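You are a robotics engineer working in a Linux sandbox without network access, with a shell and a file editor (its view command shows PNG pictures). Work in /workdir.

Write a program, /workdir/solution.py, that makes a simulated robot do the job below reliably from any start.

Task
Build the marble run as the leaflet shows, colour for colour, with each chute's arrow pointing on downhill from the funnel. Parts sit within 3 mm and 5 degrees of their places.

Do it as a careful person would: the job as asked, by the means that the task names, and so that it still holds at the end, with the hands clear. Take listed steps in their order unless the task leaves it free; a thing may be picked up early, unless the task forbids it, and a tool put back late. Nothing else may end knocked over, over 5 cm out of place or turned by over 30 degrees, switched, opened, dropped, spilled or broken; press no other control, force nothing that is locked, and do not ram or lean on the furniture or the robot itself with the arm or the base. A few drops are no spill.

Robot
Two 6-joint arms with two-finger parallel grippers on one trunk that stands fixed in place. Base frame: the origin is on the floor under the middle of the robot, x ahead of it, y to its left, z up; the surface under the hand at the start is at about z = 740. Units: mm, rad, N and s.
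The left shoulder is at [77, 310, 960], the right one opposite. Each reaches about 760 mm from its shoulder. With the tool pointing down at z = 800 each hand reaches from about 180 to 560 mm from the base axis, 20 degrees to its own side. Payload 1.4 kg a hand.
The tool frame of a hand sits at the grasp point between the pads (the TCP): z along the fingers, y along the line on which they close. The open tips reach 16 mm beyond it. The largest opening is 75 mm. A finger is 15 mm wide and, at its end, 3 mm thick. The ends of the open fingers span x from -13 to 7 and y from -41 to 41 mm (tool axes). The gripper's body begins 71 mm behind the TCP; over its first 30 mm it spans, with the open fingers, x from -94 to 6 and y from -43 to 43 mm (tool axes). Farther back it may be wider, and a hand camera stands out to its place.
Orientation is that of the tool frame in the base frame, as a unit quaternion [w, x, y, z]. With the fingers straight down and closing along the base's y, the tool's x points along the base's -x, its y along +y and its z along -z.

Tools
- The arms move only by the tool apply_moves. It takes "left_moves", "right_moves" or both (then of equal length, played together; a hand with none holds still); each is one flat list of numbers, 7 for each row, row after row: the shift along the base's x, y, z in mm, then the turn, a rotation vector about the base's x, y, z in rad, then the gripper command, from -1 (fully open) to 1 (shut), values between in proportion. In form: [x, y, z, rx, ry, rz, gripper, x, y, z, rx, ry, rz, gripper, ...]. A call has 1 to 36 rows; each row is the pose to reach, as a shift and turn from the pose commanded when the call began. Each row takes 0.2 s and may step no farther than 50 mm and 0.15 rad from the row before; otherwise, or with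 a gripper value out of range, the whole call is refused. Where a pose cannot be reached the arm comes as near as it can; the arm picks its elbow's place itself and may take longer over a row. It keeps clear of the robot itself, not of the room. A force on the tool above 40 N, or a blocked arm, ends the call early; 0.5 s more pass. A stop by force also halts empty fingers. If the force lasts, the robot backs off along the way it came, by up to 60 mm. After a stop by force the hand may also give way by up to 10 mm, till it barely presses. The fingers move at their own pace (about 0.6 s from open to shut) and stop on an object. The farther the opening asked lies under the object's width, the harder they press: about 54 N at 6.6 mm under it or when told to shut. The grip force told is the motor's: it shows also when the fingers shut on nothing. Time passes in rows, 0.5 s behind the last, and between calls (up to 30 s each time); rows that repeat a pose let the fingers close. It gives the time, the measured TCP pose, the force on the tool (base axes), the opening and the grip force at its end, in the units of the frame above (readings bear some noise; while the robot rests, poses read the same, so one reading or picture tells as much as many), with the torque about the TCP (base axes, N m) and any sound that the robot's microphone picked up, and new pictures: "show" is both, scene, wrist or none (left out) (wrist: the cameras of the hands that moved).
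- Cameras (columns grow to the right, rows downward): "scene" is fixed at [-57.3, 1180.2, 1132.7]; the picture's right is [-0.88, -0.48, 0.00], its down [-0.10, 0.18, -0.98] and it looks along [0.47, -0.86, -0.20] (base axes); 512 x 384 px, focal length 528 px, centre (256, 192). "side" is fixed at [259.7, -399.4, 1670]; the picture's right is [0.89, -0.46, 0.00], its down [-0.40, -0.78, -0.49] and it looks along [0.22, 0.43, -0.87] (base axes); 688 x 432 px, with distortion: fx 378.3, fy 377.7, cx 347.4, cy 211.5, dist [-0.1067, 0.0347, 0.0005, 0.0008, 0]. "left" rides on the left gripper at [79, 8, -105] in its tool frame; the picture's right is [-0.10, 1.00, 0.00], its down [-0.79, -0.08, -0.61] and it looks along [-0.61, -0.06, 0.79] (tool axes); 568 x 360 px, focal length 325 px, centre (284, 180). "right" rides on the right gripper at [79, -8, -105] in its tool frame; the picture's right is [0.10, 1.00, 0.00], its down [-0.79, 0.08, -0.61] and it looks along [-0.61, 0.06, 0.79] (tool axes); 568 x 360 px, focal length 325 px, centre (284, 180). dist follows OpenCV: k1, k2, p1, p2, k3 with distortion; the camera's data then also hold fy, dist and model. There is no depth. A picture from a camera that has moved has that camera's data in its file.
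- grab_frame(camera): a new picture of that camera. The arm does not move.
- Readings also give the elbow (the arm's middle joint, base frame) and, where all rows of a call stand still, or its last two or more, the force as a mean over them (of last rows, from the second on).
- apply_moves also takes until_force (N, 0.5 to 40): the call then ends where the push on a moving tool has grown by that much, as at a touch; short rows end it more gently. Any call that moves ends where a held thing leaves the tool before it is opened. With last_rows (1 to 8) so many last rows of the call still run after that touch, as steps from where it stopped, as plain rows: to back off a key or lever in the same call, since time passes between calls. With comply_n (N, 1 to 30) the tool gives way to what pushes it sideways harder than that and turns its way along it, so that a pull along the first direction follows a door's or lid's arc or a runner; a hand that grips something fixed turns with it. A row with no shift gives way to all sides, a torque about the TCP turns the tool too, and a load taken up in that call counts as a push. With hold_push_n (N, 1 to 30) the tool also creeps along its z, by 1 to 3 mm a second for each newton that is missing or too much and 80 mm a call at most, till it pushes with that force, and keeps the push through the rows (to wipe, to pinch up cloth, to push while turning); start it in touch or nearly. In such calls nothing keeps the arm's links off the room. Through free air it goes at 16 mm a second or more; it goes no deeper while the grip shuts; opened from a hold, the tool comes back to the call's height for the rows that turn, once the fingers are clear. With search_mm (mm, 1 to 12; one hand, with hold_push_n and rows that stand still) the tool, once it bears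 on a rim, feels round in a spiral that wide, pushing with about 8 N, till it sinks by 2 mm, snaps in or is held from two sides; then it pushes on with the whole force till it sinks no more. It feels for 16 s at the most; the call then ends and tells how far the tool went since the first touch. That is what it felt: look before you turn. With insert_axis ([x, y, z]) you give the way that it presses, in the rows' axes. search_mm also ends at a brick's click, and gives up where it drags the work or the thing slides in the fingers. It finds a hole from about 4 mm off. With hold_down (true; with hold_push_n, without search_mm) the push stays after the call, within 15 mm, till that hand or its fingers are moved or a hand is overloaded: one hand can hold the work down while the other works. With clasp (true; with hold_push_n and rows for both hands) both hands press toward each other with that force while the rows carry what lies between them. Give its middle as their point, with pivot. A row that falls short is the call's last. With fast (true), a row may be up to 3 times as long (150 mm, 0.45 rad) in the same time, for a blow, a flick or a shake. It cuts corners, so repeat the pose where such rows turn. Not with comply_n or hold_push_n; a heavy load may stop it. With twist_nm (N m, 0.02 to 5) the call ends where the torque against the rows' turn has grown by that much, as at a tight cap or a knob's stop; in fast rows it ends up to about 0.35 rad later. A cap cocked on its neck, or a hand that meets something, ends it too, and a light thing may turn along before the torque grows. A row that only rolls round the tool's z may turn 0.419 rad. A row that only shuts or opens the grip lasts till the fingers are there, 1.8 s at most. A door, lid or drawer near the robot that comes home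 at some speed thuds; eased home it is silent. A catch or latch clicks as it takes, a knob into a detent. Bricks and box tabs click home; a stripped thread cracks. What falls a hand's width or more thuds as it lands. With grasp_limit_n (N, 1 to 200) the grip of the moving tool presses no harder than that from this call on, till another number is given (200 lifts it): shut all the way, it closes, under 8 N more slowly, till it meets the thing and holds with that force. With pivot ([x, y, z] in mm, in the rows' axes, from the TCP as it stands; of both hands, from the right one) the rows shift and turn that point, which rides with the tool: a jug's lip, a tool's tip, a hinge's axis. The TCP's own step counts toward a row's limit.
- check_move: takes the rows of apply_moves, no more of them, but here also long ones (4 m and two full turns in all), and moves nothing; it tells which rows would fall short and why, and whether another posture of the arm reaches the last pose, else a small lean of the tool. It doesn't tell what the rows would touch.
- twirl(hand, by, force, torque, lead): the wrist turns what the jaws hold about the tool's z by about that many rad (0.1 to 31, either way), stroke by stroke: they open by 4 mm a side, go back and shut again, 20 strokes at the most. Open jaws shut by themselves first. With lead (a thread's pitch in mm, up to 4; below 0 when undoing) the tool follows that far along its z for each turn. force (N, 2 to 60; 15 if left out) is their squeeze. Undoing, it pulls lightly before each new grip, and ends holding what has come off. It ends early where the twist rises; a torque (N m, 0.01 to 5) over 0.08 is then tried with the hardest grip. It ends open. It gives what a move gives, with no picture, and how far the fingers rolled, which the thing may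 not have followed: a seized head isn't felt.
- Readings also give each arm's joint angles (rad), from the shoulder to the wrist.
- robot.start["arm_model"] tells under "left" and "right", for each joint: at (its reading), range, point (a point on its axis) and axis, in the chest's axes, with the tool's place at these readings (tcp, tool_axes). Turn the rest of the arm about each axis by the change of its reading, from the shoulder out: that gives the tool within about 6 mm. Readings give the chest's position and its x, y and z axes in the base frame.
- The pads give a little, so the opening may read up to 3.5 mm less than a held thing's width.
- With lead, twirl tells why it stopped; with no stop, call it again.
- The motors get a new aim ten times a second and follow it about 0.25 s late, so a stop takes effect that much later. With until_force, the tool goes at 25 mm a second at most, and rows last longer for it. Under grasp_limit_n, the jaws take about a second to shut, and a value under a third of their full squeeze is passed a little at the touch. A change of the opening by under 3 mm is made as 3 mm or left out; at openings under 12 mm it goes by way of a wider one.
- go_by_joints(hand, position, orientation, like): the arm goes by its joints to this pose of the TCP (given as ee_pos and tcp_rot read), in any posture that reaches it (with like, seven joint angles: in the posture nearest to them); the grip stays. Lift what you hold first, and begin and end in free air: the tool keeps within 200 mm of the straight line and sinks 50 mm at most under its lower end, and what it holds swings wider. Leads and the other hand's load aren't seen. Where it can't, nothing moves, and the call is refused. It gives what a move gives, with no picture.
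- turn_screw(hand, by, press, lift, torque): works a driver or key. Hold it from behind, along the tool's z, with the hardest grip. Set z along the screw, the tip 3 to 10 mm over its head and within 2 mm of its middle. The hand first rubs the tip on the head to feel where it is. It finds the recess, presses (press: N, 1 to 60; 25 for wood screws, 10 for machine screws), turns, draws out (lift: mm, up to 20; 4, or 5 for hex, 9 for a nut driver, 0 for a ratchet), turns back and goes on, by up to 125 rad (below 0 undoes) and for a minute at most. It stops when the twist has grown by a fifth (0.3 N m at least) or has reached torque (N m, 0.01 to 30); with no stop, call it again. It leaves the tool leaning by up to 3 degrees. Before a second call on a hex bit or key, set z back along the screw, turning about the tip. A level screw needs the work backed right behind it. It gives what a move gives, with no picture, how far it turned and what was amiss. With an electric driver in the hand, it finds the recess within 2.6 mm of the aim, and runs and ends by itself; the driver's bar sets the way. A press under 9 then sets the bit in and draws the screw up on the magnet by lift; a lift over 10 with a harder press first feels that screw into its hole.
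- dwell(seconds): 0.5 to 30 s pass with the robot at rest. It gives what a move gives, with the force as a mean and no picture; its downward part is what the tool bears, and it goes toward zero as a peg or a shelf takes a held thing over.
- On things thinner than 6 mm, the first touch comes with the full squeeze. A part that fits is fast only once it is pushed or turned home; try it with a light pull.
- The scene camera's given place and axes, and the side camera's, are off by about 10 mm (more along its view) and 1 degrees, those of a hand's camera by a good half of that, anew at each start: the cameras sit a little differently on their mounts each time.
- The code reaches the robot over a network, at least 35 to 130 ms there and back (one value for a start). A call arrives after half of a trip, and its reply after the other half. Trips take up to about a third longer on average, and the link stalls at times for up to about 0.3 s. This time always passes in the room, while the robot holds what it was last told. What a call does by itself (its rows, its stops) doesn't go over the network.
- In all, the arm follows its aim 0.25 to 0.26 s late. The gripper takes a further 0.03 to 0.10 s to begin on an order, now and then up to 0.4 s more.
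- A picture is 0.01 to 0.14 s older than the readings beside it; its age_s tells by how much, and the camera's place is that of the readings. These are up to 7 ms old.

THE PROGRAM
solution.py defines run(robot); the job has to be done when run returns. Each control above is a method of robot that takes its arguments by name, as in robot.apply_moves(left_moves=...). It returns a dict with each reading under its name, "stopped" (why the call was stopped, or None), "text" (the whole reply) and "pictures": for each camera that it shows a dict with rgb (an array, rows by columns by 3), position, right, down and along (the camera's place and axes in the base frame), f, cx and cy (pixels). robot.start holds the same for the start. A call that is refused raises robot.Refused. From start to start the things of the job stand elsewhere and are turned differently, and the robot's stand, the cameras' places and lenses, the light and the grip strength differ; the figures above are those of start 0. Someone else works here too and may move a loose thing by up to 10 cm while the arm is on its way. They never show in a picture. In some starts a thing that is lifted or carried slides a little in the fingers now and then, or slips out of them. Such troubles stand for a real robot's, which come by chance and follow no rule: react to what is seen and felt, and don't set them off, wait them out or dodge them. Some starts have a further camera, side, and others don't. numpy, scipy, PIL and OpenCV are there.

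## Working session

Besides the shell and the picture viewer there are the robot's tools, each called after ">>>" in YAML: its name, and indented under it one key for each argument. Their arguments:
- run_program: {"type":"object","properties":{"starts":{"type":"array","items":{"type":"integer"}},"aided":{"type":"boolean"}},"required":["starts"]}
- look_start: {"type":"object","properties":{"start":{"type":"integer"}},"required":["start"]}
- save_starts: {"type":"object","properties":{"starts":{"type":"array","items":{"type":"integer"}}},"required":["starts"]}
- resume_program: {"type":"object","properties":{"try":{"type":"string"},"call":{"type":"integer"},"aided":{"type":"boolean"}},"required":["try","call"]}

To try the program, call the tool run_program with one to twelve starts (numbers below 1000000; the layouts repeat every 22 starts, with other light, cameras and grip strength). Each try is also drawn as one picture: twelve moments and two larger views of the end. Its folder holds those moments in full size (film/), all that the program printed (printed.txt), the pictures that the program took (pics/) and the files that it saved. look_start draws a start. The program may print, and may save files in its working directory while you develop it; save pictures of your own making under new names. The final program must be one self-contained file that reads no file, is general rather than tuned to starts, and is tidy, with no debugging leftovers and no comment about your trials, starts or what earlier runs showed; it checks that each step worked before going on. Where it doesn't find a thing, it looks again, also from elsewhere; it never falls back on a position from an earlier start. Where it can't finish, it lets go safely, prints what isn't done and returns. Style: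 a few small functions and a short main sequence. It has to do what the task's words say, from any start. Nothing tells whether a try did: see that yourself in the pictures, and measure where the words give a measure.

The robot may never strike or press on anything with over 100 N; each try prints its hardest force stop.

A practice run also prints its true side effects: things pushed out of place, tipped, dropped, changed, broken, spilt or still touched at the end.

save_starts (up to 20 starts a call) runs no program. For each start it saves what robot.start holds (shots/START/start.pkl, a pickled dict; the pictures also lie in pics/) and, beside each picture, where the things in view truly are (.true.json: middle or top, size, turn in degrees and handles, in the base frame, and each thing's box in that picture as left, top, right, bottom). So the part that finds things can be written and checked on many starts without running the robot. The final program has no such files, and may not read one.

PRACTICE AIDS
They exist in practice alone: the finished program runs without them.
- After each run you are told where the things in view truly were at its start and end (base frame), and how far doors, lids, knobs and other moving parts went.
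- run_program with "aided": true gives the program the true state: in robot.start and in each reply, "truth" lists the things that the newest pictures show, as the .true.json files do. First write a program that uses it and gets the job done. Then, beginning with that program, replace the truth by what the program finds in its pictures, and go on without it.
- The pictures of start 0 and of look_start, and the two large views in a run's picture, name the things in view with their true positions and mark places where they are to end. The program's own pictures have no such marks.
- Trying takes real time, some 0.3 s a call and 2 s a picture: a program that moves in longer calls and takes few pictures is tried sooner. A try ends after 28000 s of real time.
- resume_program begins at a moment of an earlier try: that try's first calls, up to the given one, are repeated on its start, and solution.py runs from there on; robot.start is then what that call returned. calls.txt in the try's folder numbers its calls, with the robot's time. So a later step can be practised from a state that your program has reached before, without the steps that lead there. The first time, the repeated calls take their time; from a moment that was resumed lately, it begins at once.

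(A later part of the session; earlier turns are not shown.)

```bash
cd /workdir && cat src/b_vision.py
```

```text
# ---------------------------------------------------------------- pictures

# A linear classifier of pixels on log(rgb + 0.05), rgb and 1.
COLOURS = {
    "red": (25.08, -37.76, 9.26, 31.54, -21.32, 10.75, -28.89),
    "orange": (18.53, -20.36, -9.03, 29.67, 15.77, -6.29, -47.75),
    "yellow": (-5.33, 16.04, -20.27, -13.4, 45.5, -4.41, -30.97),
    "green": (-37.37, 49.3, -7.36, -28.84, -13.06, 32.6, 13.93),
    "teal": (-53.06, 31.06, 23.53, -28.59, -0.77, 16.67, 12.82),
    "blue": (-37.23, -15.06, 56.85, -32.28, -21.16, 32.22, 20.39),
    "purple": (-10.61, -40.22, 50.52, -13.49, -33.71, 43.94, 6.36),
    "pink": (25.06, -37.48, 17.72, -2.23, -54.37, 62.19, -1.43),
    "pale": (-17.86, 15.1, 4.07, -24.92, -23.38, 44.12, 13.75),
    "table": (0, 0, 0, 0, 0, 0, 0),
}
SHADE = {name: i for i, name in enumerate(COLOURS)}
FOCAL, CENTRE, SIZE = 324.8, np.array([283.5, 179.5]), np.array([568, 360])

# A piece of a thing as drawn, points on its visible outline, and how well it shows in a picture.
Patch = namedtuple("Patch", "distance thing shade pixels points")
Outline = namedtuple("Outline", "points pixels normals shades")
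Match = namedtuple("Match", "area share fill bare edges support")


def to_pixels(points):
    return CENTRE + FOCAL * points[..., :2] / np.maximum(points[..., 2:], 1)


def sample(image, pixels, outside=None):
    border = cv2.BORDER_REPLICATE if outside is None else cv2.BORDER_CONSTANT
    return cv2.remap(image, pixels.astype(np.float32), None, cv2.INTER_LINEAR,
                     borderMode=border, borderValue=outside or 0)


def across(image, pixels, normals, steps):
    return sample(image, pixels[:, None] + steps[:, None] * normals[:, None])


def classify(rgb):
    """For each colour, a map of how likely the pixels are to have it."""
    soft = cv2.GaussianBlur(rgb, (0, 0), 0.7).reshape(-1, 3).T
    scores = np.float32(list(COLOURS.values())) @ np.vstack([np.log(soft + 0.05), soft, soft[:1] * 0 + 1])
    odds = np.exp(scores - scores.max(0))
    return (odds / odds.sum(0)).reshape(-1, *rgb.shape[:2])


def finger_edges(mount, gap):
    """Points on the fingers' outlines, and their normals in the picture."""
    counts = (24, 3, 2, 10, 18) if gap > 20 else (0, 0, 2, 10, 18)
    points = along(FINGER, counts)
    ahead = points + 0.01 * np.repeat(np.diff(FINGER, axis=0), counts, 0)
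    points, ahead = both_fingers(points, gap), both_fingers(ahead, gap)
    tangents = to_pixels(moved(inverse(mount), ahead)) - to_pixels(moved(inverse(mount), points))
    return points, tangents[:, ::-1] * (1, -1) / norm(tangents, axis=1)[:, None]


def contrast(slopes, pixels, normals):
    return norm(sum(sample(slopes[i], pixels) * normals[..., i, None] for i in (X, Y)), axis=-1)


def find_mount(side, shots):
    """Where the hand camera really sits, from the fingers in pictures at several openings."""
    nominal, slopes = nominal_mount(side), []
    for gap, rgb in shots:
        soft = cv2.GaussianBlur(np.sqrt(rgb.astype(np.float32) / 255), (0, 0), 1.0)
        slopes.append((gap, (cv2.Sobel(soft, -1, 1, 0) / 8, cv2.Sobel(soft, -1, 0, 1) / 8)))

    def best_shift(depth):
        shifts, score = grid(np.arange(-14, 14.1, 0.7), np.arange(-14, 14.1, 0.7), (depth,)), 0
        for gap, slope in slopes:
            points, normals = finger_edges(nominal, gap)
            edge = contrast(slope, to_pixels(moved(inverse(nominal), points) - shifts[:, None]), normals)
            score = score + (edge / (edge + 0.02)).mean(1)
        return score.max(), tuple(shifts[score.argmax()])

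    def misfit(change):
        errors = [((to_pixels(moved(inverse(nominal @ twist(change)), points)) - pixels) * normals).sum(1)
                  * weights for points, pixels, normals, weights in found]
        errors = 2 * np.concatenate(errors)
        return np.r_[np.sign(errors) * np.sqrt(np.log1p(errors ** 2)) / 2, change / np.repeat((6, 0.01), 3)]

    change = np.r_[max(best_shift(depth) for depth in range(-20, 21, 2))[1], 0, 0, 0]
    for reach in (4, 2.5, 2.5):
        mount, steps, found = nominal @ twist(change), np.arange(-reach, reach + 0.1, 0.25), []
        for gap, slope in slopes:
            points, normals = finger_edges(mount, gap)
            pixels = to_pixels(moved(inverse(mount), points))
            edge = contrast(slope, pixels[:, None] + steps[:, None] * normals[:, None], normals[:, None])
            peak = edge.max(1)
            ridge = np.maximum(edge - 0.7 * peak[:, None], 1e-9)
            offsets = ridge @ steps / ridge.sum(1)
            found.append((points, pixels + offsets[:, None] * normals, normals, peak / (peak + 0.02)))
        change = least_squares(misfit, change, x_scale=np.repeat((1, 0.005), 3), max_nfev=15).x
    return nominal @ twist(change)


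def finger_mask(mount, gap):
    mask = np.zeros(SIZE[::-1], np.uint8)
    fingers = both_fingers(np.vstack([FINGER, [(5.8, 23.7, -64), (-70, 2, -64)]]), gap)
    rail = np.array([(9, -70, -62), (9, 70, -62), (-60, 70, -66), (-60, -70, -66.0)])
    for corners in np.split(fingers, 2) + [rail]:
        cv2.fillPoly(mask, [np.rint(to_pixels(moved(inverse(mount), corners))).astype(np.int32)], 1)
    return cv2.dilate(mask, np.ones((7, 7), np.uint8)) > 0


class View:
    """A picture of a hand camera, and the comparison of things with it."""

    def __init__(self, arm, rgb):
        self.arm, rgb = arm, rgb.astype(np.float32) / 255
        self.light, self.shades = rgb ** 2.2, classify(rgb)
        self.hidden = finger_mask(arm.mount, arm.gap)
        self.patches = self.labels = None

    @property
    def camera(self):
        return self.arm.pose @ self.arm.mount

    def draw(self, things):
        """Paints the things' pieces from back to front; labels tells the piece at each pixel."""
        to_camera, self.patches = inverse(self.camera), []
        for thing in things:
            pose = thing.pose
            for colour, piece in thing.visible_pieces():
                points = moved(pose, piece)
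                seen = moved(to_camera, points)
                pixels, points = to_pixels(seen)[seen[:, Z] > 12], points[seen[:, Z] > 12]
                if len(pixels) > 4 and (pixels.max(0) > 0).all() and (pixels.min(0) < SIZE).all():
                    hull = cv2.convexHull(pixels.astype(np.float32), returnPoints=False)[:, 0]
                    distance = np.inf if colour == "pale" else norm(seen.mean(0))
                    self.patches.append(Patch(distance, thing, SHADE[colour], pixels[hull], points[hull]))
        self.patches.sort(key=lambda patch: -patch.distance)
        self.labels = np.full(SIZE[::-1], -1, np.int16)
        for label, patch in enumerate(self.patches):
            cv2.fillConvexPoly(self.labels, np.rint(patch.pixels * 16).astype(np.int32), label, shift=4)
        self.painted = np.array([patch.shade for patch in self.patches] + [-1])

    def owned(self, things):
        return np.array([patch.thing in things for patch in self.patches] + [False])

    def outline(self, thing):
        """Where the drawn thing borders on something farther back of another colour."""
        rows = [np.zeros((0, 6))]
        for label in np.flatnonzero(self.owned([thing])):
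            patch = self.patches[label]
            sides = np.roll(patch.pixels, -1, 0) - patch.pixels
            lengths = np.maximum(norm(sides, axis=1), 1e-6)
            ends = np.cumsum(lengths)
            steps = np.arange(0, ends[-1] - 1e-3, max(8 if patch.shade == SHADE["pale"] else 3, ends[-1] / 500))
            i = np.searchsorted(ends, steps, "right")
            back = ((ends[i] - steps) / lengths[i])[:, None]
            points = patch.points[i] * back + np.roll(patch.points, -1, 0)[i] * (1 - back)
            rows.append(np.c_[points, sides[i, ::-1] * (1, -1) / lengths[i, None], np.full(len(i), label)])
        rows = np.vstack(rows)
        pixels = to_pixels(moved(inverse(self.camera), rows[:, :3]))
        inside = ((pixels > 5) & (pixels < SIZE - 6)).all(1)
        pixels, normals, label = pixels[inside], rows[inside, 3:5], rows[inside, 5].astype(int)
        inner, edge, outer = (tuple(np.rint(pixels + step * normals).astype(int).T[::-1]) for step in (-1.5, 0, 2.5))
        inner, outer, shades = self.labels[inner], self.labels[outer], self.painted[label]
        keep = (self.owned([thing])[inner] & (self.painted[inner] == shades) & (outer < label)
                & (self.painted[outer] != shades) & ~self.hidden[edge])
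        return Outline(rows[inside, :3][keep], pixels[keep], normals[keep], shades[keep])

    def edges(self, outline, reach):
        """How far outside each outline point its colour really ends, and whether it does."""
        if not len(outline.pixels):
            return np.zeros(0), np.zeros(0, bool)
        steps, width = np.arange(-reach - 3, reach + 3.1, 0.5), 6
        shade = np.zeros((len(outline.pixels), len(steps) + 1), np.float32)
        for index in np.unique(outline.shades):
            own = outline.shades == index
            shade[own, 1:] = across(self.shades[index], outline.pixels[own], outline.normals[own], steps)
        sums, i = np.cumsum(shade, 1), np.arange(width, len(steps) - width)
        drops = (sums[:, i] - sums[:, i - width] - sums[:, i + width + 1] + sums[:, i + 1]) / width
        best = np.argmax(drops * (1 - 0.3 * (steps[i] / reach) ** 2), 1)
        rough, fine = steps[i][best], np.arange(-2.5, 2.6, 0.25)
        light = across(self.light, outline.pixels + rough[:, None] * outline.normals, outline.normals, fine)
        light = light - light[:, -2:].mean(1, keepdims=True)
        step = light[:, :2].mean(1, keepdims=True)
        share = np.clip((light * step).sum(2) / ((step * step).sum(2) + 1e-8), 0, 1)
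        offsets = rough - 2.5 + 0.25 * (share.sum(1) - share[:, [0, -1]].mean(1))
        return offsets, drops[np.arange(len(best)), best] > 0.4

    def sensitivity(self, outline):
        """How far each outline point moves outward in the picture with a twist of its thing."""
        camera = self.camera
        seen = moved(inverse(camera), outline.points)
        slope = np.c_[outline.normals, -(outline.normals * seen[:, :2]).sum(1) / seen[:, Z]]
        slope = (slope * FOCAL / seen[:, 2:]) @ camera[:3, :3].T
        return np.c_[slope, np.cross(outline.points, slope)]

    def best_shift(self, things, radius):
        """The shift in pixels that brings the drawn things best onto their colours."""
        coloured = self.owned(things) & (self.painted != SHADE["pale"])
        pixels = np.argwhere(coloured[self.labels] & ~self.hidden)
        pixels = pixels[::len(pixels) // 500 + 1]
        shades = self.painted[self.labels[tuple(pixels.T)]]
        shifts = grid(*[np.arange(-radius, radius + 1, 3)] * 2)
        scores = -0.1 * (len(pixels) + 1) * (norm(shifts, axis=1) / radius) ** 2
        for index in np.unique(shades):
            image = np.where(self.hidden, np.float32(0.5), self.shades[index])
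            scores += sample(image, pixels[shades == index, ::-1] + shifts[:, None], 0.5).sum(1)
        return shifts[scores.argmax()]

    def match(self, thing):
        """How much of the drawn thing is visible, has its colour, is bare and has its edges."""
        rows, columns = np.nonzero(self.owned([thing])[self.labels] & ~self.hidden)
        own = self.shades[self.painted[self.labels[rows, columns]], rows, columns]
        bare = self.shades[SHADE["table"], rows, columns]
        if thing.kind != "base":
            bare = bare + self.shades[SHADE["pale"], rows, columns]
        offsets, found = self.edges(self.outline(thing), 3)
        area, edges = len(rows), len(found)
        visible = np.float32(self.owned([thing])[self.labels] & ~self.hidden)
        share = self.votes(visible, thing.pose[None], core_points(thing.kind))[0]
        return Match(area, share, own.sum() / max(area, 1), bare.sum() / max(area, 1), edges,
                     (found & (abs(offsets) < 1.6)).sum() / max(edges, 1))

    def unexplained(self, colour):
        """A map with 1 where the colour shows but isn't drawn, 0 where it may be covered, else -1."""
        painted = self.painted[self.labels]
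        drawn = cv2.dilate(np.uint8(painted == SHADE[colour]), np.ones((7, 7), np.uint8)) > 0
        free = np.uint8((self.shades[SHADE[colour]] > 0.5) & ~drawn & ~self.hidden)
        free = cv2.morphologyEx(free, cv2.MORPH_OPEN, np.ones((3, 3), np.uint8)) > 0
        covered = self.hidden | drawn | ((painted >= 0) & (painted != SHADE["pale"]))
        return np.select([free, covered], [1, 0], -1).astype(np.float32)

    def votes(self, image, poses, points):
        """The mean of a map over the points, for each pose."""
        seen = moved((inverse(self.camera) @ poses).astype(np.float32), np.float32(points))
        return np.concatenate([sample(image, to_pixels(some), 0.0).mean(1)
                               for some in np.array_split(seen, len(seen) // 30000 + 1)])

    def on_level(self, pixel, height):
        """Where the line of sight through a pixel meets a level plane, if it does."""
        camera = self.camera
        ray = camera[:3, :3] @ np.r_[(pixel - CENTRE) / FOCAL, 1]
        return camera[:3, 3] + ray * (height - camera[Z, 3]) / ray[Z] if ray[Z] < -0.08 else None


# ---------------------------------------------------------------- the world

STOCK = Counter(place[:2] for step in LEAFLET for place in step)
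ROUGH_TO_FINE, SWELL = (14, 9, 5, 3, 2), 0.6

# The attitudes in which each kind can lie on the table when it isn't upright.
FALLEN = {
    "column": [turn(Y, np.pi / 2), turn(Y, np.pi)],
    "turret": [turn(Y, 1.24), turn(Y, np.pi / 2), turn(Y, 2.23)],
    "funnel": [turn(Y, 1.1), turn(Y, np.pi)],
    "chute": [turn(X, np.pi / 2), turn(X, -np.pi / 2), turn(X, np.pi)],
}


def spread(level, height, tilt, yaw):
    """The covariance of a thing's pose, in its own axes."""
    return np.diag(np.square([level, level, height, tilt, tilt, yaw]))


RESTING, SEATED = spread(20, 0.4, 0.004, 0.3), spread(0.6, 0.3, 0.004, 0.005)
RELEASED, ANYHOW = spread(0.8, 3, 0.03, 0.01), spread(15, 15, 0.3, 0.3)


def in_fingers(thing):
    """The covariance of a held part: it may sag and swing, but hardly moves toward the camera."""
    axes, contact = thing.local[:3, :3].T, inverse(thing.local)[:3, 3]
    turning = 0.06 if thing.kind == "funnel" else 0.025
    shifts = [0.4 * axes[:, X], 1.5 * axes[:, Y], 0.4 * axes[:, Z], (0, 0, 1.5)]
    turns = [turning * axes[:, X], (0.008 if thing.kind in ("column", "turret") else 0.03) * axes[:, Y], turning * axes[:, Z]]
    modes = np.array([(*way, 0, 0, 0) for way in shifts] + [(*np.cross(contact, axis), *axis) for axis in turns])
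    return modes.T @ modes


def carriers(member):
    return [] if member is None else [member] + carriers(member.carrier)


def fit(view, scene, subjects, members, prior, reaches, shifts=None):
    """Moves the members (arms and things) so that the subjects' outlines meet their edges in the
    picture: an iterated Kalman update. Returns the members' new covariance."""
< truncated lines 281-291 >
...> 4:
                link = np.hstack([motion * ((member in chain) - (member is view.arm))
                                  for member, motion in zip(members, motions)])
                terms.append((link, view.sensitivity(outline)[found], offsets[found]))
        change = np.concatenate([member.change for member in members])
        step, noise = 0 * change, reach / 4
        for _ in range(3):
            information, pull = 0 * prior, 0 * change
            for link, rows, offsets in terms:
                weights = 1 / (3 * (noise ** 2 + (offsets - rows @ (link @ step)) ** 2))
                weighted = weights[:, None] * rows
                swelling = np.outer(weights, weighted.sum(0)) / (weights.sum() + 1 / SWELL ** 2)
                information += link.T @ ((weighted - swelling).T @ rows) @ link
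                pull += link.T @ ((weighted - swelling).T @ offsets)
            posterior = np.linalg.solve(np.eye(len(step)) + prior @ information, prior)
            step = posterior @ (pull + information @ change) - change
        for member, share in zip(members, np.split(step, np.cumsum([len(m.change) for m in members]))):
            member.correct(share)
            member.change = member.change + share
    return (posterior + posterior.T) / 2


def judged(match):
    return match.area > 150 and match.edges > 12


def shows(match, support=0.5):
    return judged(match) and match.fill > 0.6 and match.support > support


class World:
    """All that is known: the arms' errors and the things' poses, with their joint covariance."""

    def __init__(self, arms):
        self.arms, self.things, self.base, self.pictures = arms, [], None, 0
        self.covariance = block_diag(*[np.diag(np.square(ARM_ERROR)) for _ in arms])

    def span(self, member):
        members = self.arms + self.things
        start = sum(len(other.change) for other in members[:members.index(member)])
        return slice(start, start + len(member.change))

    def loosen(self, member, covariance):
        self.covariance[self.span(member), self.span(member)] += covariance

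    def put(self, thing, pose, covariance, carrier=None):
        """Starts the estimate of a thing afresh."""
        if thing not in self.things:
            self.things.append(thing)
            self.covariance = np.pad(self.covariance, (0, 6))
        thing.carrier, thing.change = carrier, np.zeros(6)
        thing.local = thing.held = pose if carrier is None else inverse(carrier.pose) @ pose
        self.covariance[self.span(thing)] = self.covariance[:, self.span(thing)] = 0
        self.loosen(thing, covariance)

    def take(self, part, arm, line):
        """The fingers have closed on a part and have pushed this line of it to their middle."""
        aside = moved(inverse(arm.pose) @ part.pose, [(*line, 40)])[0, Y]
        part.place = None
        self.put(part, shift(-aside * arm.pose[:3, Y]) @ part.pose, ANYHOW, arm)

    def let_go(self, part, place):
        pose = part.pose if place is None else turned_like(part.kind, self.goal(place), part.pose)
        self.put(part, on_table(part.kind, pose) if place is None else pose, RELEASED)

    def goal(self, place):
        """Where a part is to sit: on its place, as far off it as what it stands in is."""
        pose, offsets = self.base.pose @ seat(place), []
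        for foot in moved(pose, FEET[place.kind]):
            below = [top - foot for thing in self.things if thing.place is not None
                     for top in moved(thing.pose, FEET[thing.kind] + (0, 0, STOREY))]
            offsets.append(next((offset for offset in below if norm(offset) < 5), np.zeros(3)))
        return shift(np.mean(offsets, 0)) @ pose

    def empty_places(self, colour, kind):
        return [place for step in LEAFLET for place in step
                if place[:2] == (colour, kind) and self.seated(place) is None]

    def adopt(self):
        """Counts the parts that are seen to sit in a place as built in."""
        for part in self.loose():
            for place in self.empty_places(part.colour, part.kind):
                if part.seen == self.pictures and in_place(part.pose, self.goal(place), part.kind):
                    self.put(part, part.pose, SEATED, self.base)
                    part.place, part.plugged = place, False

    def forget(self, thing):
        for axis in (0, 1):
            self.covariance = np.delete(self.covariance, self.span(thing), axis)
        self.things.remove(thing)

    def parts(self, colour, kind):
        return [thing for thing in self.things if (thing.colour, thing.kind) == (colour, kind)]

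    def loose(self):
        return [thing for thing in self.things if thing.carrier is None and thing is not self.base]

    def complete(self):
        return self.base is not None and len(self.things) > sum(STOCK.values())

    def seated(self, place):
        return next((thing for thing in self.things if thing.place == place), None)

    def update(self, view):
        """Brings all estimates in line with a new picture."""
        self.pictures += 1
        self.age(view.arm)
        posterior = self.track(view, 30 if view.arm.located else 72)
        if self.find_base(view):
            posterior = self.track(view, 12)
        if self.base is not None and view.arm.located and self.recheck(view) | self.discover(view):
            posterior = self.fit_all(view, ROUGH_TO_FINE[2:])
        self.covariance = posterior
        self.check_arrows(view)
        self.adopt()

    def age(self, arm):
        """Allows for what may have changed since the last picture."""
        self.loosen(arm, arm.drift())
        for member in self.arms + self.things:
            member.change = 0 * member.change
        for thing in self.things:
            if thing.place is not None:
                self.put(thing, self.base.pose @ seat(thing.place), SEATED, self.base)
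            elif thing.carrier is None:
                self.loosen(thing, spread(0.4, 0, 0, 0.004))
            else:
                self.put(thing, thing.carrier.pose @ thing.held, in_fingers(thing), thing.carrier)

    def fit_all(self, view, reaches, shifts=None):
        return fit(view, self.things, self.things, self.arms + self.things, self.covariance, reaches, shifts)

    def track(self, view, radius):
        view.draw(self.things)
        standing = [thing for thing in self.things if thing.carrier is not view.arm]
        offset = view.best_shift(standing, radius)
        self.fit_all(view, (8,), {thing: offset * (thing in standing) for thing in self.things})
        return self.fit_all(view, ((20,) if radius > 40 else ()) + ROUGH_TO_FINE)

    def refit(self, view, thing, pose, covariance):
        """Fits one thing alone, from a guess. Returns its pose and match, and leaves it as it was."""
        before = thing.local, thing.change
        thing.local = pose if thing.carrier is None else inverse(thing.carrier.pose) @ pose
        thing.change = np.zeros(6)
        scene = self.things + [thing] * (thing not in self.things)
        fit(view, scene, [thing], [thing], covariance, ROUGH_TO_FINE)
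        view.draw(scene)
        result = thing.pose, view.match(thing)
        thing.local, thing.change = before
        return result

    def find_base(self, view):
        """Searches the whole table for the base, unless it is where it was thought to be."""
        if self.base is not None:
            view.draw(self.things)
            match = view.match(self.base)
            view.arm.located |= shows(match)
            if shows(match, 0.35) or (view.arm.located and (match.area < 4000 or match.edges < 40)):
                return False
        base, arm = self.base or Thing("white", "base", np.eye(4)), view.arm
        poses = (shift(grid(np.arange(400, 800, 12), np.arange(-300, 300, 12), (TABLE,)))[:, None]
                 @ turn(Z, np.radians(np.arange(0, 360, 10)))).reshape(-1, 4, 4)
        maps = np.where(view.hidden, 0, 2 * view.shades - 1).astype(np.float32)
        marks = [(SHADE[name], lathe([(11, 20)], *at)[::12]) for name, at in SOCKETS.items()]
        marks.append((SHADE["pale"], grid((-80, 0, 80), (-80, 0, 80), (6,))))
        options, wrist = [], np.eye(6)[3 + Y]
        for lean in (0,) if arm.located else (-0.1, -0.05, 0, 0.05, 0.1):
            arm.correct(lean * wrist)
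            votes = sum(view.votes(maps[shade], poses, points) for shade, points in marks)
            arm.correct(-lean * wrist)
            options.append((votes.max(), lean, votes.argmax()))
        votes, lean, best = max(options)
        if votes < 2:
            return False
        arm.correct(lean * wrist)
        arm.change = arm.change + lean * wrist
        self.base, arm.located = base, True
        self.put(base, poses[best], RESTING)
        return True

    def recheck(self, view):
        """Follows the parts that aren't where they were thought to be, or gives them up."""
        view.draw(self.things)
        changed = False
        for thing, match in [(thing, view.match(thing)) for thing in self.things]:
            if shows(match):
                thing.seen = self.pictures
            elif judged(match) and thing is not self.base:
                changed |= self.follow(view, thing, match)
        return changed

    def follow(self, view, thing, match):
        upright = thing.carrier is None and thing.pose[Z, Z] > 0.99
        for covariance in [RESTING] * int(upright) + [ANYHOW]:
            pose, better = self.refit(view, thing, thing.pose, covariance)
            if shows(better, max(0.6, match.support + 0.2)) and better.edges > 0.6 * match.edges:
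                if thing.place is not None and not in_place(pose, self.goal(thing.place), thing.kind):
                    thing.place = thing.carrier = None
                self.put(thing, pose, covariance, thing.carrier)
                thing.seen = self.pictures
                return True
        gone = match.bare > 0.45 and match.fill < 0.4
        if (gone and thing.carrier not in self.arms) or (match.share > 0.6 and thing.carrier is None):
            self.forget(thing)
            return True
        return False

    def discover(self, view):
        """Looks for parts in the patches of colour that no known thing accounts for."""
        changed = False
        view.draw(self.things)
        for colour in sorted({colour for colour, _ in STOCK}):
            image = view.unexplained(colour)
            _, blobs, stats, middles = cv2.connectedComponentsWithStats(np.uint8(image > 0))
            for blob in 1 + np.argsort(-stats[1:, cv2.CC_STAT_AREA])[:5]:
                spot, area = view.on_level(middles[blob], TABLE + 28), (image[blobs == blob] > 0).sum()
                if spot is None or norm(spot[:2]) > 900:
                    continue
                if area * (norm(spot - view.camera[:3, 3]) / FOCAL) ** 2 > 600 and area > 120:
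                    changed |= self.identify(view, colour, image, spot)
                    view.draw(self.things)
                    image = view.unexplained(colour)
        return changed

    def identify(self, view, colour, image, spot):
        kinds = [kind for shade, kind in STOCK if shade == colour]
        missing = [kind for kind in kinds if len(self.parts(colour, kind)) < STOCK[colour, kind]]
        standing = ((kind, pose) for kind in kinds for pose in guesses(view, kind, np.eye(4), image, spot))
        built_in = ((kind, self.goal(place)) for kind in missing for place in self.empty_places(colour, kind)
                    if view.votes(image, self.goal(place)[None], core_points(kind))[0] > 0.3)
        lying = ((kind, pose) for kind in missing for attitude in FALLEN[kind]
                 for pose in guesses(view, kind, attitude, image, spot))
        for choices, covariance in ((standing, RESTING), (built_in, ANYHOW / 25), (lying, ANYHOW / 9)):
            found = []
            for kind, guess in choices:
                thing = Thing(colour, kind, np.eye(4))
                pose, match = self.refit(view, thing, guess, covariance)
                if shows(match, 0.6 if kind in missing else 0.75) and match.edges > 20:
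                    found.append((match.support ** 2 * match.fill * match.edges ** 0.5, thing, pose, match))
            if found:
                _, thing, pose, match = max(found, key=lambda entry: entry[0])
                clear = match.share > (0.85 if choices is lying else 0.65)
                return clear and self.admit(thing, pose, covariance, thing.kind in missing)
        return False

    def admit(self, thing, pose, covariance, missing):
        """Takes in a new part, in place of the one longest unseen if its stock is complete."""
        if not missing:
            stale = [other for other in self.parts(thing.colour, thing.kind)
                     if other in self.loose() and other.seen < self.pictures]
            if not stale:
                return False
            self.forget(min(stale, key=lambda other: other.seen))
        self.put(thing, pose, covariance)
        thing.seen = self.pictures
        return True

    def check_arrows(self, view):
        """Gathers evidence on which way the troughs of the loose chutes slope."""
        chutes = [thing for thing in self.loose() if thing.kind == "chute" and thing.pose[Z, Z] > 0.9]
        for sign in (1, -1):
            view.draw(self.things)
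            for chute in chutes:
                match = view.match(chute)
                chute.arrow += sign * match.support * match.edges
            for chute in chutes:
                chute.local = chute.local @ turn(Z, np.pi)
        for chute in chutes:
            if chute.arrow < 0:
                chute.arrow = -chute.arrow
                self.put(chute, chute.pose @ turn(Z, np.pi), RESTING)


@lru_cache(None)
def core_points(kind):
    return np.vstack([lathe([(0.8 * r, z)], x, y)[::8] for x, y, z, r, _ in DRUMS[kind]])


def guesses(view, kind, attitude, image, spot):
    """The likeliest poses near a spot for a part in this attitude, either way round."""
    symmetric = kind != "chute" and abs(attitude[Z, Z]) > 0.99
    yaws = np.radians(np.arange(0, 1 if symmetric else 360, 10))
    centred = on_table(kind, attitude @ shift((0, 0, -29)))
    offsets = np.arange(-60, 61, 4 if symmetric else 6)
    poses = shift(grid(offsets + spot[X], offsets + spot[Y], (0,)))[:, None] @ turn(Z, yaws) @ centred
    votes = view.votes(image, poses.reshape(-1, 4, 4), core_points(kind)).reshape(poses.shape[:2])
    best, yaw = np.unravel_index(votes.argmax(), votes.shape)
    if votes.max() < 0.45:
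        return []
    return [poses[best, yaw]] + ([] if symmetric else [poses[best, (yaw + 18) % 36]])


def in_place(pose, goal, kind):
    """Whether a part at this pose has gone all the way down into its place."""
    off = moved(inverse(goal) @ pose, FEET[kind]) - FEET[kind]
    return abs(off[:, Z]).max() < 2.2 and norm(off, axis=1).max() < 5 and pose[Z, Z] > np.cos(0.06)
```

```bash
cd /workdir && sed -n 275,295p src/b_vision.py; cat src/c_planning.py
```

```text
    return [] if member is None else [member] + carriers(member.carrier)


def fit(view, scene, subjects, members, prior, reaches, shifts=None):
    """Moves the members (arms and things) so that the subjects' outlines meet their edges in the
    picture: an iterated Kalman update. Returns the members' new covariance."""
    for reach in reaches:
        view.draw(scene)
        motions, terms = [member.motion() for member in members], []
        for thing in subjects:
            outline, chain = view.outline(thing), carriers(thing)
            if shifts:
                offsets = outline.normals @ shifts[thing]
                found = np.ones(len(offsets), bool)
            else:
                offsets, found = view.edges(outline, reach)
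            if found.sum() > 4:
                link = np.hstack([motion * ((member in chain) - (member is view.arm))
                                  for member, motion in zip(members, motions)])
                terms.append((link, view.sensitivity(outline)[found], offsets[found]))
        change = np.concatenate([member.change for member in members])
# ---------------------------------------------------------------- free room

CELL, ROOMY = 2.5, 40
ROOM_CORNER, ROOM_CELLS = np.array([200.0, -680.0, TABLE - 10]), np.array([280, 544, 136])


def pillars(kind, pose):
    """A thing as pillars that rise from the table: rows of x, y, top and radius."""
    drums = np.array(DRUMS[kind], float)
    level, slant = abs(pose[Z, Z]), norm(pose[:2, Z])
    middle, radius, half = moved(pose, drums[:, :3]), drums[:, 3], drums[:, 4]
    return np.c_[middle[:, :2], middle[:, Z] + half * level + radius * slant,
                 np.hypot(radius, half * slant)]


def pillar_distance(x, y, z, pillar):
    beside, above = np.hypot(x - pillar[0], y - pillar[1]) - pillar[3], z - pillar[2]
    outside = np.hypot(np.maximum(beside, 0), np.maximum(above, 0))
    return outside + np.minimum(np.maximum(beside, above), 0)


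class Room:
    """The distance from any point to the table and to the things on it."""

    def __init__(self, things):
        axes = [(ROOM_CORNER[i] + CELL * np.arange(ROOM_CELLS[i])).astype(np.float32) for i in range(3)]
        self.cells = np.full(ROOM_CELLS, ROOMY, np.int8)
        for thing in things:
            for pillar in pillars(thing.kind, thing.pose).astype(np.float32):
                reach = pillar[3] + ROOMY
                i, j = (slice(*np.searchsorted(axes[a], pillar[a] + (-reach, reach) * np.ones(2)))
                        for a in (X, Y))
                k = slice(np.searchsorted(axes[Z], pillar[2] + ROOMY))
                distance = pillar_distance(axes[X][i, None, None], axes[Y][j, None], axes[Z][k], pillar)
                self.cells[i, j, k] = np.minimum(self.cells[i, j, k], np.rint(distance))

    def from_things(self, points):
        index = np.clip(np.rint((points - ROOM_CORNER) / CELL).astype(int), 0, ROOM_CELLS - 1)
        return self.cells[index[..., X], index[..., Y], index[..., Z]].min(-1)

    def clearance(self, points):
        return np.minimum(self.from_things(points), points[..., Z].min(-1) - TABLE)


def part_points(kind):
    """Points on the outside of a part."""
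    return np.vstack([lathe([(r, z - half), (r, z + half)], x, y)[::8] for x, y, z, r, half in DRUMS[kind]])


# ---------------------------------------------------------------- grasps and routes

# Where the pads close on each kind: the lines they meet at, the width there, the top of that
# stretch and, with their costs, the heights to which the fingertips may come down.
Hold = namedtuple("Hold", "lines width opening top depths")
HOLDS = {
    "column": Hold([(0, 0)], 35, 54, 58, {24: 0, 36: 0.3, 46: 2, 51: 6}),
    "turret": Hold([(0, 0)], 44, 62, 30, {15: 0, 20: 0.7, 23: 3}),
    "funnel": Hold([(0, -38), (0, 38)], 4, 24, 58, {50.5: 0}),
    "chute": Hold([(-55, 0), (55, 0)], 35, 54, 58, {28: 0, 38: 0.4, 45: 1}),
}
HOVER, MOVE_COST = 14.0, 8.0
Leg = namedtuple("Leg", "cost arm grasp line start end")


def grasp_pose(hold, line, heading, pitch, depth):
    tip, inward = FINGER[1:3].mean(0) * (1, 0, 1), np.array([-0.35, 0, -0.94])
    pose = aim(heading, pitch)
    x, y, _ = moved(pose, [tip + inward * min(13, 0.6 * (hold.top - depth))])[0]
    return shift((line[0] - x, line[1] - y, depth - moved(pose, FINGER[1:3])[:, Z].min())) @ pose


@lru_cache(None)
def grasps(kind, upright):
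    """Tool poses in the frame of a part, and their costs."""
    hold = HOLDS[kind]
    headings = np.radians(np.arange(0, 360, 10)) if kind == "chute" else [0.0]
    pitches = np.arange(10, 56, 9) if kind == "chute" else np.r_[10:46:7, 48:73:2]
    if not upright:
        pitches = np.arange(-70, 91, 10)
    options = [(grasp_pose(hold, line, heading, np.radians(pitch), depth), cost + ((pitch - 30) / 22) ** 2)
               for line in hold.lines for heading in headings for pitch in pitches
               for depth, cost in hold.depths.items()]
    poses, costs = map(np.array, zip(*options))
    if kind == "chute":
        hand = [moved(poses, hand_points(nominal_mount("left"), gap)) for gap in (hold.width, hold.opening)]
        x, y, z = np.moveaxis(np.concatenate(hand, 1), -1, 0)
        for pillar in pillars(kind, np.eye(4)):
            gripped = (abs(pillar[X]) > 50) & (pillar[X] * poses[:, X, 3] > 0)
            close = pillar_distance(x, y, z, pillar).min(1) < (4 if abs(pillar[X]) < 50 else 15)
            costs[close & ~gripped] = np.inf
    return poses[np.isfinite(costs)], costs[np.isfinite(costs)]


def alike(kind, pose, count=72):
    """The poses in which a part looks and fits the same."""
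    return pose @ turn(Z, np.zeros(1) if kind == "chute" else np.arange(count) * 2 * np.pi / count)


def tool_costs(arm, tools, opening, room, caution=1):
    """The cost of working with the tool in each of these poses; infinite where it can't."""
    margin = np.minimum(arm.leeway(tools), arm.leeway(raised(tools, HOVER)))
    usable = margin > 0.04 * caution
    costs, q = np.full(margin.shape, np.inf), solve_joints(arm.side, tools[usable])
    clearance = np.minimum(room.clearance(moved(tools[usable], hand_points(arm.mount, opening))),
                           room.clearance(forearm_points(arm.side, q)) - 10)
    crowding = np.where(clearance >= 2 * caution, (10 / np.maximum(clearance, 1.0)) ** 2, np.inf)
    costs[usable] = (crowding + (0.22 / margin[usable]) ** 1.5
                     + (q[:, 4] / 0.6) ** 2 + (q[:, 5] / 1.5) ** 2)
    return costs


class Stop:
    """A pose of a part, with the cost of each arm's holding it there by each grasp."""

    def __init__(self, kind, pose, tools, arms, room, count=72):
        self.pose, self.poses = pose, alike(kind, pose, count)
        costs = np.array([tool_costs(arm, self.poses[:, None] @ tools, HOLDS[kind].opening, room)
                          for arm in arms])
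        self.costs, self.best = costs.min(1), costs.argmin(1)


def leg(kind, start, end, arms, tools, grasp_costs):
    """The cheapest way to carry a part from one stop to another in one grasp."""
    costs = start.costs + end.costs + grasp_costs + MOVE_COST
    best = np.unravel_index(np.argmin(costs), costs.shape)
    line = min(HOLDS[kind].lines, key=lambda line: norm(line - tools[best[1]][:2, 3]))
    return Leg(costs[best], arms[best[0]], tools[best[1]], line,
               start.poses[start.best[best]], end.poses[end.best[best]])


def free_spots(kind, attitude, room, count):
    """Poses on the open table in front of the robot at which a part can be set down."""
    yaws = np.arange(0, 360, 360 if kind != "chute" and attitude[Z, Z] > 0.9 else 30)
    poses = (shift(grid(np.arange(420, 601, 30), np.arange(-450, 451, 30), (0,)))[:, None]
             @ turn(Z, np.radians(yaws)) @ on_table(kind, attitude))
    points = moved(poses, part_points(kind))
    free = (room.from_things(points) >= 22) & (points[..., X].min(-1) > 385)
    chosen = []
    for column in range(len(yaws)):
        spots = poses[free[:, column], column]
        chosen += list(spots[np.unique(np.linspace(0, len(spots) - 1, count // len(yaws)).astype(int))]
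                       if len(spots) else [])
    return chosen


def route(part, goal, arms, things, perches=()):
    """The cheapest legs that bring a part to the goal, by way of the table or a perch if need be."""
    kind, room = part.kind, Room([thing for thing in things if thing is not part])
    upright = part.pose[Z, Z] > 0.9
    tools, grasp_costs = grasps(kind, upright)
    start, end = (Stop(kind, pose, tools, arms, room) for pose in (part.pose, goal))
    if room.from_things(moved(goal, FEET[kind] + (0, 0, SPIGOT + 8))) <= 0:
        end.costs += np.inf
    best = [leg(kind, start, end, arms, tools, grasp_costs)]
    if total(best) < 2.6 * MOVE_COST or not np.isfinite(start.costs).any():
        return best
    spots = free_spots(kind, np.eye(4), room, 200 if kind == "chute" else 80) + list(perches)
    for stop in (Stop(kind, pose, tools, arms, room, 24) for pose in spots):
        legs = [leg(kind, start, stop, arms, tools, grasp_costs), leg(kind, stop, end, arms, tools, grasp_costs)]
        best = min(best, legs, key=total)
    return best


def total(legs):
    return sum(leg.cost for leg in legs)


# ---------------------------------------------------------------- ways through the air

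def between(first, last):
    count = int(abs(last - first).max() / 0.025) + 2
    return np.linspace(first, last, count)


def climb(arm, pose, height, retreat):
    """Joint angles for rising from a pose, as upright as the reach allows, then drawing in."""
    bend = min(bend_of(arm.joints_for(pose)), 0.45)
    poses = shift(np.linspace((0, 0, 0), (0, 0, height), int(height / 8) + 1)) @ pose
    inward = (shoulder(arm.side) - pose[:3, 3]) * (1, 1, 0)
    drawn = shift(np.linspace((0, 0, 0), retreat * inward / norm(inward), retreat // 10 + 1))
    return arm.joints_for(np.concatenate([poses, drawn @ poses[-1]]), bend)


def clearances(arm, path, points, room):
    poses = arm.pose_at(path)
    return np.minimum(room.clearance(moved(poses, points)),
                      room.clearance(forearm_points(arm.side, solve_joints(arm.side, poses))))


def toil(arm, path, points, room):
    """The length of a path, each stretch counting the more the closer it passes by something."""
    steps = norm(np.diff(arm.pose_at(path)[:, :3, 3], axis=0), axis=1) + 60 * norm(np.diff(path, axis=0), axis=1)
    return steps @ (1 + (ROOMY / np.clip(clearances(arm, path, points, room)[1:], 0.5, ROOMY)) ** 3)


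def way(arm, goal, points, room):
    """The joint angles on the best way to a pose: up, across and down."""
    ends, paths = (arm.pose, goal), []
    lowest = min(pose[Z, 3] for pose in ends)
    for lift, *retreats in product((0, 20, 40, 65, 95, 130, 170, 220, 280, 340), (0, 80), (0, 80)):
        up, down = (climb(arm, pose, max(lowest + lift - pose[Z, 3], 0), retreat)
                    for pose, retreat in zip(ends, retreats))
        paths.append(np.vstack([up, between(up[-1], down[-1]), down[::-1]]))
    return min(paths, key=lambda path: toil(arm, path, points, room))
```

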